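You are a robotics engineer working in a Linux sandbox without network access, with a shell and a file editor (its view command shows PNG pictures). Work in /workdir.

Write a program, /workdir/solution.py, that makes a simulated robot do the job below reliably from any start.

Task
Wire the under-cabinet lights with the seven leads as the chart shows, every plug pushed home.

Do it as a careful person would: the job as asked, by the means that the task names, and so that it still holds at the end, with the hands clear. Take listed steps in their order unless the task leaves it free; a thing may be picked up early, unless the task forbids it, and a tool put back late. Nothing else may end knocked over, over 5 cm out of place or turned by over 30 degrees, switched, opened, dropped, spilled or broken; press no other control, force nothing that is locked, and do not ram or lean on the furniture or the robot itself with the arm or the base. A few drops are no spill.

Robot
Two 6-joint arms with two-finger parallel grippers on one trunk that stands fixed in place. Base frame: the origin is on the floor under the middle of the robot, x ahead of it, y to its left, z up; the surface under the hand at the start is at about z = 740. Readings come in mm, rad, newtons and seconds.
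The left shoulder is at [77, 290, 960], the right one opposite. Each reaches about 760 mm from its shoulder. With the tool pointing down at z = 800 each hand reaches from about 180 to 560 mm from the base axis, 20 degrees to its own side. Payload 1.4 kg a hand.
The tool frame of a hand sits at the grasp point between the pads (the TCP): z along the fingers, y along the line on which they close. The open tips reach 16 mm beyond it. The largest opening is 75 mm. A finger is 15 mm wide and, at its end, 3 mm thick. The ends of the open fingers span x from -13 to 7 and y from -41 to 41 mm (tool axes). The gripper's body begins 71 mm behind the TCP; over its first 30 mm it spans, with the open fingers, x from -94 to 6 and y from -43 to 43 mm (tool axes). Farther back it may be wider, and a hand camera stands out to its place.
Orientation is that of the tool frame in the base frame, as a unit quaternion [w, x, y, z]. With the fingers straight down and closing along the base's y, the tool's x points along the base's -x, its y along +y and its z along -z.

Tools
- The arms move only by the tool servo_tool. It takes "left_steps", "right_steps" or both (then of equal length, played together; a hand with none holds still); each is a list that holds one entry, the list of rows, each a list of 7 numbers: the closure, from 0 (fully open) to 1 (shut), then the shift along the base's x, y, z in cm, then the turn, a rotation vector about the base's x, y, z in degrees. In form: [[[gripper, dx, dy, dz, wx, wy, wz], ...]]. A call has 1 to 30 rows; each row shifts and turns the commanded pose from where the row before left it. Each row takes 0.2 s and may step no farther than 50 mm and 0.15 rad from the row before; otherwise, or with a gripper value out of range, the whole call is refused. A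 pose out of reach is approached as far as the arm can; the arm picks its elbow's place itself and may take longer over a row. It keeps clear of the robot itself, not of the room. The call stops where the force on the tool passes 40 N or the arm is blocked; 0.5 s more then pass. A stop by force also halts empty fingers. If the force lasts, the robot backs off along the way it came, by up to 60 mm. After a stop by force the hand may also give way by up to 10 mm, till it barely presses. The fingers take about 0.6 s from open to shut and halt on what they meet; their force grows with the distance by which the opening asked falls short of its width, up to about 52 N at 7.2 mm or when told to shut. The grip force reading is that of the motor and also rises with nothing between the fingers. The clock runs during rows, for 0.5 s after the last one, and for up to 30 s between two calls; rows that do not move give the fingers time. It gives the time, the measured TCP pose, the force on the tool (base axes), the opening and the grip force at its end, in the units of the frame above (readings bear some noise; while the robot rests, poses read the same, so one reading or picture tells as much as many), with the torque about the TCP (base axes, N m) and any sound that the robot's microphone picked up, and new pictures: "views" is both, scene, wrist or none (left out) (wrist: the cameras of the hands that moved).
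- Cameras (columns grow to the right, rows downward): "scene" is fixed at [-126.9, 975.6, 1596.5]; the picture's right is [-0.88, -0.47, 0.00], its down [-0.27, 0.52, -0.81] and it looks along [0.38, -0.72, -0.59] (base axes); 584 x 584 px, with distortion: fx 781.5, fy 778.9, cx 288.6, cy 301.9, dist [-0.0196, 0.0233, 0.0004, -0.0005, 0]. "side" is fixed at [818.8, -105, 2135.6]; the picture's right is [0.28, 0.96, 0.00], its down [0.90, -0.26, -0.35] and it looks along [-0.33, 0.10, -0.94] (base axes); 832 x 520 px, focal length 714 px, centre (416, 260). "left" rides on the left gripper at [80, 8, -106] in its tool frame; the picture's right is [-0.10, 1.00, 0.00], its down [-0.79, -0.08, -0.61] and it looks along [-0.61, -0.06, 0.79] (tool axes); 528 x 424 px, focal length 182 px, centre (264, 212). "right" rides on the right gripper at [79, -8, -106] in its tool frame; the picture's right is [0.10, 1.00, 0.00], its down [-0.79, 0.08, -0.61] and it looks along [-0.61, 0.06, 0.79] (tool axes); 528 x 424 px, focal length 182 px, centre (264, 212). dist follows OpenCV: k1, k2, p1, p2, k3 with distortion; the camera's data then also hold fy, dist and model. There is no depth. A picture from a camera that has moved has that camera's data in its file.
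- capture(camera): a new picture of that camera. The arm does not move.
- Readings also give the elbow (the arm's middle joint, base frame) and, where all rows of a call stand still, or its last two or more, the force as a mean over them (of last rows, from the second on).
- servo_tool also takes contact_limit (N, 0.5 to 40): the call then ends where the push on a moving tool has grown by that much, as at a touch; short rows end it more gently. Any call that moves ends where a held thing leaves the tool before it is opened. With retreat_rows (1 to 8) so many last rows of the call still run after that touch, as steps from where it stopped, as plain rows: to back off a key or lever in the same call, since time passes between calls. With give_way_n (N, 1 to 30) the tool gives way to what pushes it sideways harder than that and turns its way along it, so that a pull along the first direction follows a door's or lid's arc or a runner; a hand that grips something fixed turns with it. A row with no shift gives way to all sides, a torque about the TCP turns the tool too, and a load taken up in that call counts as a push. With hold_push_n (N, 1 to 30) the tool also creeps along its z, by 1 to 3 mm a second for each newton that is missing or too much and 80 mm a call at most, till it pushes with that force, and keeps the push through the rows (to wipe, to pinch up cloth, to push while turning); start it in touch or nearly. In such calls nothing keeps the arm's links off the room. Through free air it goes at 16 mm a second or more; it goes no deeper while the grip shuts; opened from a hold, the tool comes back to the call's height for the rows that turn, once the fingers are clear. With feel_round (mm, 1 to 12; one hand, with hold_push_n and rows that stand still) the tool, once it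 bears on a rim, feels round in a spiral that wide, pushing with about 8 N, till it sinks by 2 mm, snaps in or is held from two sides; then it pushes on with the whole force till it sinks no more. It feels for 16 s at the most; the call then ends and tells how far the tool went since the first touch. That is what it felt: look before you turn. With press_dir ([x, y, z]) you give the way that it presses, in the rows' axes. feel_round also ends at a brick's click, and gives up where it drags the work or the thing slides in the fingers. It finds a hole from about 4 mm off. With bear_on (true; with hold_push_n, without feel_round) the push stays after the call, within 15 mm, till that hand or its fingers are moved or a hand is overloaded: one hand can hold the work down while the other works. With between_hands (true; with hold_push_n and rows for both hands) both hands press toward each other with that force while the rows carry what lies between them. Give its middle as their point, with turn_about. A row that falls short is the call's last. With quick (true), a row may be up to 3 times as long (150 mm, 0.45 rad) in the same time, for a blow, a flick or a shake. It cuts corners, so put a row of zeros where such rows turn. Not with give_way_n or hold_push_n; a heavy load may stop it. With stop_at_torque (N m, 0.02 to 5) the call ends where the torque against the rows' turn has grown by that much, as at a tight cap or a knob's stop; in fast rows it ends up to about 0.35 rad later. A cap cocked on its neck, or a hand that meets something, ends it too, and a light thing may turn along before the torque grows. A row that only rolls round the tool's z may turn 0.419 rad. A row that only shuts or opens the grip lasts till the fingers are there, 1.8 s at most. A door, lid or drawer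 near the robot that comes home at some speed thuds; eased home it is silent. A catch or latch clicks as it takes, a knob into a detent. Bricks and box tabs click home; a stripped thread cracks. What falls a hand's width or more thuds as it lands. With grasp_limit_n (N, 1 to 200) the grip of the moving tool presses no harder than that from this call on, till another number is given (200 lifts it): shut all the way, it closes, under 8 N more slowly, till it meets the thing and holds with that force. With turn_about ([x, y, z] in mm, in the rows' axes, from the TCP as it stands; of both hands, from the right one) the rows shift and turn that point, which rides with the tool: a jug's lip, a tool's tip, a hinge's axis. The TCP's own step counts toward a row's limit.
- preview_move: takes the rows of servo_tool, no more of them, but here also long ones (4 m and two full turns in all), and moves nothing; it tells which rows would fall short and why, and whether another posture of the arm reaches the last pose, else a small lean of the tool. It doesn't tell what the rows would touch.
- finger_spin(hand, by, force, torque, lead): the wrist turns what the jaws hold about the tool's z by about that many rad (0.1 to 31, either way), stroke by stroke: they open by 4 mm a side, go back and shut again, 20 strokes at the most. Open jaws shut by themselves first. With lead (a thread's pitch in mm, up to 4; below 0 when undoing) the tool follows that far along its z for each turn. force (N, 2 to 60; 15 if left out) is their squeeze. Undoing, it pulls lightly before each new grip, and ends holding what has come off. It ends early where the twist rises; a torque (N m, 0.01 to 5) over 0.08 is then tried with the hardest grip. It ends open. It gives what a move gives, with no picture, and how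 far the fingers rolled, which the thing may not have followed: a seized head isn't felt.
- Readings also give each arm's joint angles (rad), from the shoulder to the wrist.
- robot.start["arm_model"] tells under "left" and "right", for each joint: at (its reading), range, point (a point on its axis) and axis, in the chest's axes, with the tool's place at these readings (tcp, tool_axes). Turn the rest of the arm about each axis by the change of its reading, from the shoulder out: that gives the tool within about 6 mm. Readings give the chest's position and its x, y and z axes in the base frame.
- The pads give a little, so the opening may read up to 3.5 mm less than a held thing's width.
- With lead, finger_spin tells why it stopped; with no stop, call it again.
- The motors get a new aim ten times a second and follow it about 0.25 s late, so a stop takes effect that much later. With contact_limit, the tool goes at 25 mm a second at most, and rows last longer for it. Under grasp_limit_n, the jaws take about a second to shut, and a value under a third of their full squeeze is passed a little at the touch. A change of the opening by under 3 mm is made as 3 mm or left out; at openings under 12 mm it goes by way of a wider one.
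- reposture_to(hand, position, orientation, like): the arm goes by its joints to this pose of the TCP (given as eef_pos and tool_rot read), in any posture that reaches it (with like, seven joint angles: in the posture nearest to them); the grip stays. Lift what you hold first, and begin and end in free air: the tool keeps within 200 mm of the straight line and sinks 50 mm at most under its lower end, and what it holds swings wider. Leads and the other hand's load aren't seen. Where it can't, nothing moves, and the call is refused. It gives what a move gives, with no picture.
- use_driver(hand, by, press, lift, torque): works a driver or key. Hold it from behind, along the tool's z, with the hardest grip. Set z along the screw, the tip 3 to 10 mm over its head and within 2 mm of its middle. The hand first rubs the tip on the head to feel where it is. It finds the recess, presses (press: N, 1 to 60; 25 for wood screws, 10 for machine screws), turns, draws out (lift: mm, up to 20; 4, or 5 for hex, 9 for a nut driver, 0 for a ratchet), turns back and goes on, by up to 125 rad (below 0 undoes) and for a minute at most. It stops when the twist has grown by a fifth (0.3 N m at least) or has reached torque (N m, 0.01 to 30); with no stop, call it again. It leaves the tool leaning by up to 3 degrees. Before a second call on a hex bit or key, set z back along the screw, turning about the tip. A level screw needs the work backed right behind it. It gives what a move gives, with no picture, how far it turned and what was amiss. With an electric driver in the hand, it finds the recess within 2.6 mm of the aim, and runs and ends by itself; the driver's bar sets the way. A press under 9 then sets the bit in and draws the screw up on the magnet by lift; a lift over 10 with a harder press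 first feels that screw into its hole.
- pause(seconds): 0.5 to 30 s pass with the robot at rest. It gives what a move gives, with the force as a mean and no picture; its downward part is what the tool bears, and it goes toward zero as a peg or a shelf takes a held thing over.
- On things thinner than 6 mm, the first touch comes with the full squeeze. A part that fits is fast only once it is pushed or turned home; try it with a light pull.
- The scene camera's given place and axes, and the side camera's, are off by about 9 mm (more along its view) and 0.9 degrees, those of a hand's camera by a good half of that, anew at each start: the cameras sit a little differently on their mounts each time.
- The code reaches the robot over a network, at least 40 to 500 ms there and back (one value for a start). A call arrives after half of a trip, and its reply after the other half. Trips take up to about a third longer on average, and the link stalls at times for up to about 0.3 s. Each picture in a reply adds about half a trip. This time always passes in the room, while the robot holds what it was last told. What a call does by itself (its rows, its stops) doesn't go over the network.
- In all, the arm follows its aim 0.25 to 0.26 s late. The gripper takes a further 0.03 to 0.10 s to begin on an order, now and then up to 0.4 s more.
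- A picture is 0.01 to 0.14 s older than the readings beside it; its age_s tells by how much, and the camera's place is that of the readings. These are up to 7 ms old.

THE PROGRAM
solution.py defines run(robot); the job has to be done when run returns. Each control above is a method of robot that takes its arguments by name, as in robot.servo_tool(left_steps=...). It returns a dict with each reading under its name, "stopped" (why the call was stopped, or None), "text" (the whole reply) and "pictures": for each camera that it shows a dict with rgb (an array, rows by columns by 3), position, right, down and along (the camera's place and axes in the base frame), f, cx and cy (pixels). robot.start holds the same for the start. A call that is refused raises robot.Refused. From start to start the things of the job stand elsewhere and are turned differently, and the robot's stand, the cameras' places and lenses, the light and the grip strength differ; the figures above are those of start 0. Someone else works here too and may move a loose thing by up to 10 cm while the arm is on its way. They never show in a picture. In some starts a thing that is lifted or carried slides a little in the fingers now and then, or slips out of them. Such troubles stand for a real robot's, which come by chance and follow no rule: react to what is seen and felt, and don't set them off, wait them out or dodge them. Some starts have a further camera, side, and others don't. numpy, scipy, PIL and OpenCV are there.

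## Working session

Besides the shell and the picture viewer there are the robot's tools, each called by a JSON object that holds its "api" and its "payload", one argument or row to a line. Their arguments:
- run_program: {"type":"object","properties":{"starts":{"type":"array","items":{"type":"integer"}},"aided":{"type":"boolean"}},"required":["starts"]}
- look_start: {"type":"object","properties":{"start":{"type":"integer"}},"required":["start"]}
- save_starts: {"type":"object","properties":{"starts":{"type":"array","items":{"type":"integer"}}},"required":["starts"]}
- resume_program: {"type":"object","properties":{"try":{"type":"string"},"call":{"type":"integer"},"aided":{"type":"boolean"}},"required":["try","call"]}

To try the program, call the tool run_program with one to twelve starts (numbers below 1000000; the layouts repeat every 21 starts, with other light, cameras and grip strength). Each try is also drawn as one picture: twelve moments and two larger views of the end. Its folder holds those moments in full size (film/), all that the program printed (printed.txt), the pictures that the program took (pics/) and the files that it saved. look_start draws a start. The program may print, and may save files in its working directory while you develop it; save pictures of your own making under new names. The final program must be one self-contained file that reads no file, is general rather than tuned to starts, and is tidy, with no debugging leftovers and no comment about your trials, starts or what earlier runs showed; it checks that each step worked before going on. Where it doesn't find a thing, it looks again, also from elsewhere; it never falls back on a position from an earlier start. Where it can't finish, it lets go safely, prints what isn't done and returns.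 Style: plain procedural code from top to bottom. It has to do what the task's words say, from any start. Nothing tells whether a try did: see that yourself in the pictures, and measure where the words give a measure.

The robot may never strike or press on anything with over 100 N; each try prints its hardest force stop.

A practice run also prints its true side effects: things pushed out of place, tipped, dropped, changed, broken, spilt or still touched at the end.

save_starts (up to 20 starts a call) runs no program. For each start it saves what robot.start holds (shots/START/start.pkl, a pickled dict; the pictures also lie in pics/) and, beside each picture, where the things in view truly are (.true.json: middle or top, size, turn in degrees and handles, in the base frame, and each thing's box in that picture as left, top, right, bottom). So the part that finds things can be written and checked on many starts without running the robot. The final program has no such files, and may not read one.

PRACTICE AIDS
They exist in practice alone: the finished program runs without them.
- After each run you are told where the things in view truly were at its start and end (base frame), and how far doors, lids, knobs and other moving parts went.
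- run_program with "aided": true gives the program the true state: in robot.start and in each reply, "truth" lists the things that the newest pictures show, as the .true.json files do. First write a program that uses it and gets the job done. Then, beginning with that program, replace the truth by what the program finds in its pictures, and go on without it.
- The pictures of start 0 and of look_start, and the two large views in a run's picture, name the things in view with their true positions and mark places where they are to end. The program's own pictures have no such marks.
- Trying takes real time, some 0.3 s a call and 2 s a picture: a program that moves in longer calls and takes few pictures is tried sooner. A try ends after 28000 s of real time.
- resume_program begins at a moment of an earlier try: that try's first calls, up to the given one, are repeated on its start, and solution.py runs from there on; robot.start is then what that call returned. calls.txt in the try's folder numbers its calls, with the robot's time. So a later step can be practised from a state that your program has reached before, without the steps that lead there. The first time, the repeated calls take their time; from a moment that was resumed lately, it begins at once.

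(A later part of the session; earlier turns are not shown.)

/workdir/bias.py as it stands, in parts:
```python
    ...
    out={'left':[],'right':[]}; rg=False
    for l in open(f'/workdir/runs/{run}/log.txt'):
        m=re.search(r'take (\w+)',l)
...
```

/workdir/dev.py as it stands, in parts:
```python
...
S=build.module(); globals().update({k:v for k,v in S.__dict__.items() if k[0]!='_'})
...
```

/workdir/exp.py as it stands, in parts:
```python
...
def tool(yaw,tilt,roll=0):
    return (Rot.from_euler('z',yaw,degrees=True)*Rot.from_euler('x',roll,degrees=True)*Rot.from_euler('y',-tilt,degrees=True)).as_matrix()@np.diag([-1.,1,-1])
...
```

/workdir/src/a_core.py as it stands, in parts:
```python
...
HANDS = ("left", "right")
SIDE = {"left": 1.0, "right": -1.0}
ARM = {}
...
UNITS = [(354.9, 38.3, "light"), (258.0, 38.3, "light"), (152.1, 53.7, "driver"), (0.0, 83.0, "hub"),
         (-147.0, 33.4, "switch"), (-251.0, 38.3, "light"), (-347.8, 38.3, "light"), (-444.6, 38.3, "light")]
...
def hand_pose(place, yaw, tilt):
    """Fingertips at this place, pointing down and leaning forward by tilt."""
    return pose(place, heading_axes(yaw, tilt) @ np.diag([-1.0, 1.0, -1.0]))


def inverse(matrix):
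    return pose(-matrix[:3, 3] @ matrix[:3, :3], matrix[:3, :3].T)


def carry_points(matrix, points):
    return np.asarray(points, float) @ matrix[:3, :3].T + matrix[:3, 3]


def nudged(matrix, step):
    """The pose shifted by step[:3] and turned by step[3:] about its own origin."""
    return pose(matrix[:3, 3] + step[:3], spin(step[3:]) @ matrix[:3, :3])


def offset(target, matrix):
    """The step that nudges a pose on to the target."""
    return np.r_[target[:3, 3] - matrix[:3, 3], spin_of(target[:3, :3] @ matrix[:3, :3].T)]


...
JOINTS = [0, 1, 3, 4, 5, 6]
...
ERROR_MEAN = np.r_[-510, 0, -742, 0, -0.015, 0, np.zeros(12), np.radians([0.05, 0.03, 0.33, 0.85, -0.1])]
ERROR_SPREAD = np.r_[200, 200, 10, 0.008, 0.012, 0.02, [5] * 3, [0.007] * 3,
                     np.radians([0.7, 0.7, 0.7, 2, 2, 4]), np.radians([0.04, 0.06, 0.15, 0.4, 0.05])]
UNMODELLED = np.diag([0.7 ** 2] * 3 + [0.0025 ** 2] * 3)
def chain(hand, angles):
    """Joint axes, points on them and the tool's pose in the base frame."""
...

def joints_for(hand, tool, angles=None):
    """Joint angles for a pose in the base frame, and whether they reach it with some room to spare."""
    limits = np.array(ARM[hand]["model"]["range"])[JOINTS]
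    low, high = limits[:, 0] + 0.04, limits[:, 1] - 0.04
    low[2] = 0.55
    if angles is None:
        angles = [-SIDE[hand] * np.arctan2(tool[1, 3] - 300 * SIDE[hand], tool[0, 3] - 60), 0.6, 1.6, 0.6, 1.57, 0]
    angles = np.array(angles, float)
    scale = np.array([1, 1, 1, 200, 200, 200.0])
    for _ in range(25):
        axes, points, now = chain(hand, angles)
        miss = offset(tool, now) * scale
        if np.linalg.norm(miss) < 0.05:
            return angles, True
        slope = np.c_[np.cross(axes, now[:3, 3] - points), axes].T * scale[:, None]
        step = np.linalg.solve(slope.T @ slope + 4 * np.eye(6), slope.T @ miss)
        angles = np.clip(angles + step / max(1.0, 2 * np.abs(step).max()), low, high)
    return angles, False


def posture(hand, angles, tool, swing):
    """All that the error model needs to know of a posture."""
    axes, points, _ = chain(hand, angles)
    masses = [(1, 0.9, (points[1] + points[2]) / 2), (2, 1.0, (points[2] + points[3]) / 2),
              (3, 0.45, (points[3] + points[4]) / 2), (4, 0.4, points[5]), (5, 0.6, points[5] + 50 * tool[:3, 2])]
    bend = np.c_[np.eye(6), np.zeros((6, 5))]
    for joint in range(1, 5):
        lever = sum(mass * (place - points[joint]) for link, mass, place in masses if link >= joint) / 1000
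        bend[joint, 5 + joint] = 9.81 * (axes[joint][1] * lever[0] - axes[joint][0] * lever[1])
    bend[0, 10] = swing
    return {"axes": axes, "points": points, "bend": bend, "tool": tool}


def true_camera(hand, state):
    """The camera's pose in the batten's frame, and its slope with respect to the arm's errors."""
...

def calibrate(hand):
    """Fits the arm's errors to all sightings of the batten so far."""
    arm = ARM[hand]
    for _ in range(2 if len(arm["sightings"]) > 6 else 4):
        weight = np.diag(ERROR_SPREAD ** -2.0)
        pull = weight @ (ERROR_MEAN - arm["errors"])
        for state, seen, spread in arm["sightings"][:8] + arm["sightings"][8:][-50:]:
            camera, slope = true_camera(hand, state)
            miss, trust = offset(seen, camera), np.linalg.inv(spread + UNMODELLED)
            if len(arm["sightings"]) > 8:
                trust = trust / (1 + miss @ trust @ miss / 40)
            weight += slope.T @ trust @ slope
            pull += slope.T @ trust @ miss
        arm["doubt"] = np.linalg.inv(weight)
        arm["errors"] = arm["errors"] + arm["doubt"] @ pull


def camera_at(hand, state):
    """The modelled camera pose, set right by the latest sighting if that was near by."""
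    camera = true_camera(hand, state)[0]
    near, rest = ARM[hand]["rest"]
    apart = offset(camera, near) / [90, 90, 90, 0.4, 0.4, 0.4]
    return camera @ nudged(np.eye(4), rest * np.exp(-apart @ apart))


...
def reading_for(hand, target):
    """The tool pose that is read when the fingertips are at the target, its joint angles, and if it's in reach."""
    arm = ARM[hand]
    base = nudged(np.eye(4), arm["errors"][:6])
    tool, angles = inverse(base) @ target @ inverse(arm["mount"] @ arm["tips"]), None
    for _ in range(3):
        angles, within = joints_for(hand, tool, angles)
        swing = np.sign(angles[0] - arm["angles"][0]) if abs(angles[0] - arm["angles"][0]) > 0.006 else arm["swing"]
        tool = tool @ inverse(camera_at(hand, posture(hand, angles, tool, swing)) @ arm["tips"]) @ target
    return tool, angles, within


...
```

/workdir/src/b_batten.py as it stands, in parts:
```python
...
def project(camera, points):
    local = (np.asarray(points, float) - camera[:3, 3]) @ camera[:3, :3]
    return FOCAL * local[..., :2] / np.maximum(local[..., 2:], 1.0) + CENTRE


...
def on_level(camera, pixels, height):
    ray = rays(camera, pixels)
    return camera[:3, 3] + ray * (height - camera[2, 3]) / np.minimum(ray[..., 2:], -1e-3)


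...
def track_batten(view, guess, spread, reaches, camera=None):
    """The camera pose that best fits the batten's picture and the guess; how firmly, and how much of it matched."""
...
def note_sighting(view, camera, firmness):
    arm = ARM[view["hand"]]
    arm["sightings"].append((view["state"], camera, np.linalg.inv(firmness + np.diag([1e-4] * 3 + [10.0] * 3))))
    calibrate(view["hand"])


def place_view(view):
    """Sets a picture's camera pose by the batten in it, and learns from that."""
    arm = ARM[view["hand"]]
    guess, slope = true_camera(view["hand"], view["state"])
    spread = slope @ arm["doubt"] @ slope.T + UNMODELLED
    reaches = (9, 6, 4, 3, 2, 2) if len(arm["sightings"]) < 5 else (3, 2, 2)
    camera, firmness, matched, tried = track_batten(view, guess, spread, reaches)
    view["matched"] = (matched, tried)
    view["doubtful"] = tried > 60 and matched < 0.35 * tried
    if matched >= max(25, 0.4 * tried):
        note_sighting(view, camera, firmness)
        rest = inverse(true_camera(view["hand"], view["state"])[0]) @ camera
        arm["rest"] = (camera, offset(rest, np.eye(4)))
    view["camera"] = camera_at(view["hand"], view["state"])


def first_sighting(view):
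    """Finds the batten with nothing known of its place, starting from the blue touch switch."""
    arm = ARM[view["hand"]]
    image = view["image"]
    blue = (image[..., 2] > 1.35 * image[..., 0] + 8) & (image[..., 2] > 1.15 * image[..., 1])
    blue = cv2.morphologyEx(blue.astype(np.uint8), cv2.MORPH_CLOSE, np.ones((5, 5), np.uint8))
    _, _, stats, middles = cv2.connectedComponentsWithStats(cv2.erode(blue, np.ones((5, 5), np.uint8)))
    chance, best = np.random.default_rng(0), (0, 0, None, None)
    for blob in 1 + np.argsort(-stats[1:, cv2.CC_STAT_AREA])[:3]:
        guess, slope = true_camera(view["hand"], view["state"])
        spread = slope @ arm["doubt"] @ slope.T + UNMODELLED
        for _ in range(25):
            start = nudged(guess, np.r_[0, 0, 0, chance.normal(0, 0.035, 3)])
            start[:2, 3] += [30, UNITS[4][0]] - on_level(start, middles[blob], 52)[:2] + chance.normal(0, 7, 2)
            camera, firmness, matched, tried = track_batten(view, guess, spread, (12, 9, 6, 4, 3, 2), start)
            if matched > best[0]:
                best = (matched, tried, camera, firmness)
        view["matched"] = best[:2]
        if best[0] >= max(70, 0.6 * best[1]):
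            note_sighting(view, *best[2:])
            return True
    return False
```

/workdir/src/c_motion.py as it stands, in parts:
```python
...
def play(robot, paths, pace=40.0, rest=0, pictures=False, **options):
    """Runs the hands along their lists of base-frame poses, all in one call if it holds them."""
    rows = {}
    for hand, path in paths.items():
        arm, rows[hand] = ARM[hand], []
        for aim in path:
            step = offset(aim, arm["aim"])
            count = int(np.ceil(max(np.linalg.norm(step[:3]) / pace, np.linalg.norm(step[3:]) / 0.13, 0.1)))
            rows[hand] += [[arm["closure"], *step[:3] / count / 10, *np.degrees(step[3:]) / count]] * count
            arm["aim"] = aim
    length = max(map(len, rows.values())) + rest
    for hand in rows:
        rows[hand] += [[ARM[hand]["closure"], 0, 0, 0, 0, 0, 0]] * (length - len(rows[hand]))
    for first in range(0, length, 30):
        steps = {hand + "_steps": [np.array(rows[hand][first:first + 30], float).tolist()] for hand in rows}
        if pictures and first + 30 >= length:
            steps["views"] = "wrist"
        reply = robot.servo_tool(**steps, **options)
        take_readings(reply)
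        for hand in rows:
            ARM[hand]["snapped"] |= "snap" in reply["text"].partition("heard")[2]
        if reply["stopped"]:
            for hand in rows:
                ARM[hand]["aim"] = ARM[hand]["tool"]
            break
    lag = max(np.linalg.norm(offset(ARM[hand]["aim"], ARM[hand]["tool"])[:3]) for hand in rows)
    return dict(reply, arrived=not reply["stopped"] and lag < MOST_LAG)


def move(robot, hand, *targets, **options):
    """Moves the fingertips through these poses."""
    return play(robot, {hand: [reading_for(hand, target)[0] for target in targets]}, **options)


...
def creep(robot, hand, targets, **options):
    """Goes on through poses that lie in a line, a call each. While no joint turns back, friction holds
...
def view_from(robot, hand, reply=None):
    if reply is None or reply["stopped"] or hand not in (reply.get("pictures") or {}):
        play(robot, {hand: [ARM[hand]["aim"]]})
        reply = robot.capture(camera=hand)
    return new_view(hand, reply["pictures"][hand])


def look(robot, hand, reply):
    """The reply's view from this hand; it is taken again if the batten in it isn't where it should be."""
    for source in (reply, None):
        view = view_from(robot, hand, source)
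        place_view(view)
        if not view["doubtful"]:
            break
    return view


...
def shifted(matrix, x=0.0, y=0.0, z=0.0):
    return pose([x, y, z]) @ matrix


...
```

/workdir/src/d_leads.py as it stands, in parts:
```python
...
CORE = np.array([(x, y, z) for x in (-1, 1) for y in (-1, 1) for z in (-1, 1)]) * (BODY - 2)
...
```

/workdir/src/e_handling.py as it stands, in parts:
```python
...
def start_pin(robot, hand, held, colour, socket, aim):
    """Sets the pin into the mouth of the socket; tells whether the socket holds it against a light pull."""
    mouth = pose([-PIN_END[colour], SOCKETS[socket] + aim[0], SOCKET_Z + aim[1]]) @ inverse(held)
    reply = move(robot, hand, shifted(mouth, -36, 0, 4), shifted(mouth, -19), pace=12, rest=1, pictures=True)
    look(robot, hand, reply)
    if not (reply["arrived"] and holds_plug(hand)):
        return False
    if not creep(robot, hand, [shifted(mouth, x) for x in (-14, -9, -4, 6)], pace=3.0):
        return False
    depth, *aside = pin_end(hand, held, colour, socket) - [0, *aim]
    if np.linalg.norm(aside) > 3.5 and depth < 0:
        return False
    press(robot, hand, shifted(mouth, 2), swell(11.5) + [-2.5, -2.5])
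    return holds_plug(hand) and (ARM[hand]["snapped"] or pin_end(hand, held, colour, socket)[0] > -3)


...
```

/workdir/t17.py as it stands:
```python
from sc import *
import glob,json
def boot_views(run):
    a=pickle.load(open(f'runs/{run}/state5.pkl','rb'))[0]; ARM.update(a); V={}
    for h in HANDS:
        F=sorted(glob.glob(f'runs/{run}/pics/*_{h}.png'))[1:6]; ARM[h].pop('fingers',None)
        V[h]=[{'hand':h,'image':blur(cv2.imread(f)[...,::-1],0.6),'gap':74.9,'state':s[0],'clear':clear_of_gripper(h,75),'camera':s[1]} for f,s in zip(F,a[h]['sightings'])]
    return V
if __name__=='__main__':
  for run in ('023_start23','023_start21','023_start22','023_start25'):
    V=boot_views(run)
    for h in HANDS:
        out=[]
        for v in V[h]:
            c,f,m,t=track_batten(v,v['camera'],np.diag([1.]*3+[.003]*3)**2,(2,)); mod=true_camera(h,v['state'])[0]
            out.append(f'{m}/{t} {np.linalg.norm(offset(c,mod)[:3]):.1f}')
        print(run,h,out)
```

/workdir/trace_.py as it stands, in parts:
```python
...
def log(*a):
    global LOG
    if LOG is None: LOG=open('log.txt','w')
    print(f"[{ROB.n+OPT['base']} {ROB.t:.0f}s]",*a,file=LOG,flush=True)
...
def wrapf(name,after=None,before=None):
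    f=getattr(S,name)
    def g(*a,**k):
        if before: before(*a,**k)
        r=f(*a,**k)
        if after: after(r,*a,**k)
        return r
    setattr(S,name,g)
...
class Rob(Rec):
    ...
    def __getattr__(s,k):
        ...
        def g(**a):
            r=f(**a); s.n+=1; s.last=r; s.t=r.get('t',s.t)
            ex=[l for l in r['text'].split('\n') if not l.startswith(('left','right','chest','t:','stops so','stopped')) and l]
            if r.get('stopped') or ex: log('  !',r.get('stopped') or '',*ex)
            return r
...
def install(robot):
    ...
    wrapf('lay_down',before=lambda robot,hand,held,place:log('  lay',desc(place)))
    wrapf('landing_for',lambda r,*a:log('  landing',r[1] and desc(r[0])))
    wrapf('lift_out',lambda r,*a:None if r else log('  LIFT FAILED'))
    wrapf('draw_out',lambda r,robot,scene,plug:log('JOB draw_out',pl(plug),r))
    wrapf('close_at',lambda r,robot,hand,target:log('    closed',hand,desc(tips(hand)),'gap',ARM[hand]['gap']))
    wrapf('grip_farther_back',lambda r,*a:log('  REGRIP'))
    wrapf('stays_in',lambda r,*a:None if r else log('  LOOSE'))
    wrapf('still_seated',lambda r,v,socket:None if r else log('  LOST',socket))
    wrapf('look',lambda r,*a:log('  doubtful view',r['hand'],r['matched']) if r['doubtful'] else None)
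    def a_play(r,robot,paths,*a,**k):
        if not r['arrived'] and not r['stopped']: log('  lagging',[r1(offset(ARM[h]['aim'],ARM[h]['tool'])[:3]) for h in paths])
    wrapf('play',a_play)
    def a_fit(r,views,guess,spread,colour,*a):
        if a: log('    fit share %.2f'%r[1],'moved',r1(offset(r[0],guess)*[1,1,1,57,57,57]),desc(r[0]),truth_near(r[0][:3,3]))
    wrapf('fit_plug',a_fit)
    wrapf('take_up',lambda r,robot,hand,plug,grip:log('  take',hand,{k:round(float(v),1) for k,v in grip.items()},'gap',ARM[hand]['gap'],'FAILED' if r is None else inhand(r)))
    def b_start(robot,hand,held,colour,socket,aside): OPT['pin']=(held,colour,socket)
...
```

```bash
cd /workdir; cat > ed.py <<'E'
def sub(path,old,new):
    path='/workdir/'+path; s=open(path).read(); assert s.count(old)==1,(path,old[:60],s.count(old)); open(path,'w').write(s.replace(old,new))
def between(path,first,last,new):
    path='/workdir/'+path; s=open(path).read(); a=s.index(first); b=len(s) if last is None else s.index(last,a); open(path,'w').write(s[:a]+new+s[b:])
A,B,C,D,E,F=('src/'+n for n in ('a_core.py','b_batten.py','c_motion.py','d_leads.py','e_handling.py','f_plan.py'))
E
python - <<'EOF'
from ed import *
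between(A,'def joints_for','def posture','''def joints_for(hand, tool, angles=None):
    """Joint angles that come nearest to a pose in the base frame, and whether they reach it with some room to spare."""
    limits = np.array(ARM[hand]["model"]["range"])[JOINTS]
    low, high = limits[:, 0] + 0.04, limits[:, 1] - 0.04
    low[2] = 0.55
    if angles is None:
        angles = [-SIDE[hand] * np.arctan2(tool[1, 3] - 300 * SIDE[hand], tool[0, 3] - 60), 0.6, 1.6, 0.6, 1.57, 0]
    angles = np.array(angles, float)
    scale = np.array([1, 1, 1, 70, 70, 70.0])
    for _ in range(25):
        axes, points, now = chain(hand, angles)
        miss = offset(tool, now) * scale
        slope = np.c_[np.cross(axes, now[:3, 3] - points), axes].T * scale[:, None]
        pull = slope.T @ miss
        slope[:, ((angles <= low) & (pull < 0)) | ((angles >= high) & (pull > 0))] = 0
        step = np.linalg.solve(slope.T @ slope + 4 * np.eye(6), slope.T @ miss)
        angles = np.clip(angles + step / max(1.0, 2 * np.abs(step).max()), low, high)
        if np.abs(step).max() < 3e-4:
            break
    return angles, np.linalg.norm(miss) < 0.3


''')
sub(A,'''    """The tool pose that is read when the fingertips are at the target, its joint angles, and if it's in reach."""''',
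'''    """The tool pose that is read when the fingertips are at the target, its joint angles, and if it's in reach.
    If it isn't, they are those of the nearest pose that is."""''')
sub(A,'    return tool, angles, within\n','    return tool if within else chain(hand, angles)[2], angles, within\n')
between(A,'def calibrate','def camera_at','''def calibrate(hand):
    """Fits the arm's errors to the sightings of the batten so far; those that fit badly count less."""
    arm = ARM[hand]
    for _ in range(2 if len(arm["sightings"]) > 6 else 4):
        weight = np.diag(ERROR_SPREAD ** -2.0)
        pull = weight @ (ERROR_MEAN - arm["errors"])
        for state, seen, spread in arm["sightings"][:12] + arm["sightings"][12:][-50:]:
            camera, slope = true_camera(hand, state)
            miss, trust = offset(seen, camera), np.linalg.inv(spread + UNMODELLED)
            if len(arm["sightings"]) > 4:
                trust = trust / (1 + miss @ trust @ miss / 40)
            weight += slope.T @ trust @ slope
            pull += slope.T @ trust @ miss
        arm["doubt"] = np.linalg.inv(weight)
        arm["errors"] = arm["errors"] + arm["doubt"] @ pull


''')
sub(C,'''        if reply["stopped"]:
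            for hand in rows:
                ARM[hand]["aim"] = ARM[hand]["tool"]
            break
''','''        reply = dict(reply, stopped=reply["stopped"] or "out of reach" in reply["text"])
        if reply["stopped"]:
            for hand in rows:
                ARM[hand]["aim"] = ARM[hand]["tool"]
            break
''')
between(B,'def place_view',None,'''def place_view(view):
    """Sets a picture's camera pose by the batten in it, and learns from that. Where the batten isn't just where
    it should be, it is looked for farther round, and then has to match well."""
    arm = ARM[view["hand"]]
    guess, slope = true_camera(view["hand"], view["state"])
    spread = slope @ arm["doubt"] @ slope.T + UNMODELLED
    wide = (9, 6, 4, 3, 2, 2)
    camera, firmness, matched, tried = track_batten(view, guess, spread, wide if len(arm["sightings"]) < 5 else (3, 2, 2))
    if matched < 0.6 * tried:
        again = track_batten(view, guess, 9 * spread, wide)
        camera, firmness, matched, tried = again if again[2] > 0.7 * again[3] else (camera, firmness, matched, tried)
    view["matched"] = (matched, tried)
    view["doubtful"] = tried > 60 and matched < 0.4 * tried
    if matched >= max(25, (0.75 if len(arm["sightings"]) < 5 else 0.5) * tried):
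        note_sighting(view, camera, firmness)
        rest = inverse(true_camera(view["hand"], view["state"])[0]) @ camera
        arm["rest"] = (camera, offset(rest, np.eye(4)))
    view["camera"] = camera_at(view["hand"], view["state"])


def first_sighting(view):
    """Finds the batten with nothing known of its place, starting from the blue touch switch."""
    arm = ARM[view["hand"]]
    image = view["image"]
    blue = (image[..., 2] > 1.35 * image[..., 0] + 8) & (image[..., 2] > 1.15 * image[..., 1])
    blue = cv2.morphologyEx(blue.astype(np.uint8), cv2.MORPH_CLOSE, np.ones((5, 5), np.uint8))
    _, _, stats, middles = cv2.connectedComponentsWithStats(cv2.erode(blue, np.ones((5, 5), np.uint8)))
    guess, slope = true_camera(view["hand"], view["state"])
    spread = slope @ arm["doubt"] @ slope.T + UNMODELLED
    chance, best = np.random.default_rng(0), (None, None, 0, 0)
    for blob in 1 + np.argsort(-stats[1:, cv2.CC_STAT_AREA])[:3]:
        for _ in range(25):
            start = nudged(guess, np.r_[0, 0, 0, chance.normal(0, 0.035, 3)])
            start[:2, 3] += [30, UNITS[4][0]] - on_level(start, middles[blob], 52)[:2] + chance.normal(0, 9, 2)
            best = max(best, track_batten(view, guess, spread, (12, 9, 6, 4, 3, 2), start), key=lambda fit: fit[2])
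        if best[2] >= max(70, 0.8 * best[3]):
            note_sighting(view, *best[:2])
            return
''')
sub(C,'''def look(robot, hand, reply):
    """The reply's view from this hand; it is taken again if the batten in it isn't where it should be."""
    for source in (reply, None):
        view = view_from(robot, hand, source)
        place_view(view)
''','''def look(robot, hand, reply, held=None):
    """The reply's view from this hand; it is taken again if the batten in it isn't where it should be.
    What a held plug covers is left out."""
    for source in (reply, None):
        view = view_from(robot, hand, source)
        if held is not None:
            corners = project(inverse(ARM[hand]["tips"]), carry_points(held, CORE * [1.4, 1.7, 1.7]))
            cv2.fillConvexPoly(view["clear"], cv2.convexHull(np.rint(corners).astype(np.int32)), 0)
        place_view(view)
''')
sub(E,'''    reply = move(robot, hand, shifted(mouth, -36, 0, 4), shifted(mouth, -19), pace=12, rest=1, pictures=True)
    look(robot, hand, reply)
''','''    reply = move(robot, hand, shifted(mouth, -56, 0, 5), shifted(mouth, -42), pace=12, rest=1, pictures=True)
    look(robot, hand, reply, held)
''')
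sub(E,'''    if not creep(robot, hand, [shifted(mouth, x) for x in (-14, -9, -4, 6)], pace=3.0):''','''    move(robot, hand, shifted(mouth, -24), pace=6)
    if not creep(robot, hand, [shifted(mouth, x) for x in (-16, -10, -4, 6)], pace=3.0):''')
sub('trace_.py',"""    wrapf('look',lambda r,*a:log('  doubtful view',r['hand'],r['matched']) if r['doubtful'] else None)""","""    wrapf('place_view',lambda r,v:log('  poor view',v['hand'],v['matched']) if v['matched'][0]<.55*v['matched'][1] else None)""")
sub('trace_.py',"""        if not r['arrived'] and not r['stopped']: log(""","""        if r['stopped'] is True: log('  OUT OF REACH',[l for l in r['text'].split('\\n') if 'out of reach' in l][0][55:])
        if not r['arrived'] and not r['stopped'] and k.get('pace')!=45: log(""")
sub('trace_.py',"'stops so','stopped'))","'stops so','stopped','taken'))")
EOF
cat > t18.py <<'E'
from sc import *
from t17 import boot_views
for run in ('023_start23','023_start21','023_start22','023_start25'):
    V=boot_views(run)
    for h in HANDS:
        ARM[h].update(errors=ERROR_MEAN.copy(),doubt=np.diag(ERROR_SPREAD**2),sightings=[],rest=(np.eye(4),np.zeros(6))); t=time.time()
        for v in V[h]: (S.place_view if ARM[h]['sightings'] else S.first_sighting)(v)
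        print(run,h,len(ARM[h]['sightings']),ARM[h]['errors'][:3],[v.get('matched') for v in V[h]],'%.1f'%(time.time()-t))
t=time.time()
for k in range(20): r=reading_for('right',hand_pose([-127,71,84],155,0))
print(r[1],r[2],offset(r[0],chain('right',r[1])[2]),(time.time()-t)/20)
print(camera_at('right',posture('right',r[1],r[0],1))@ARM['right']['tips'])
E
python t18.py
```

```text
023_start23 left 5 [-541.88   96.11 -744.11] [None, (82, 89), (74, 74), (131, 133), (36, 36)] 0.3
023_start23 right 4 [-555.98   94.18 -744.7 ] [None, None, (101, 103), (119, 120), (92, 92)] 1.0
023_start21 left 5 [-486.69  -56.74 -746.61] [None, (83, 87), (96, 88), (161, 156), (67, 68)] 0.3
023_start21 right 5 [-473.79  -52.73 -749.07] [None, (80, 85), (93, 87), (140, 139), (65, 65)] 0.3
023_start22 left 5 [-563.15   -7.18 -741.12] [None, (87, 90), (82, 83), (155, 157), (43, 48)] 0.3
023_start22 right 5 [-552.27   -9.06 -745.12] [None, (85, 85), (99, 100), (141, 147), (65, 66)] 0.3
023_start25 left 5 [-500.9    -3.77 -745.57] [None, (119, 126), (91, 95), (165, 174), (63, 75)] 0.4
023_start25 right 5 [-491.01    2.27 -743.79] [None, (86, 86), (101, 101), (161, 162), (94, 96)] 0.3
[ 0.95  0.92  1.05  1.14  1.5  -1.74] True [ 0.03 -0.02  0.07  0.   -0.   -0.  ] 0.004622459411621094
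[[   0.91   -0.42   -0.   -127.  ]
 [  -0.42   -0.91   -0.     71.  ]
 [  -0.      0.     -1.     84.  ]
 [   0.      0.      0.      1.  ]]
```

```bash
cd /workdir && wc -l src/*.py && ls
```

```text
  242 src/a_core.py
  266 src/b_batten.py
  141 src/c_motion.py
  356 src/d_leads.py
  253 src/e_handling.py
  287 src/f_plan.py
 1545 total
__pycache__
bfit.pkl
bfit.py
bfit2.pkl
bias.py
build.py
dev.py
ed.py
exp.py
exp2.py
fn.sh
kfit.py
kfit2.py
kin.py
lg.sh
lib0.py
mont.py
pfit.py
pics
ps.py
runs
sc.py
sfm.py
shots
sm.py
solution.py
src
start0
stub.py
t1.py
t10.py
t11.py
t12.py
t13.py
t14.py
t15.py
t16.py
t17.py
t18.py
t2.py
t3.py
t4.py
t5.py
t6.py
t7.py
t8.py
t9.py
trace_.py
v
```

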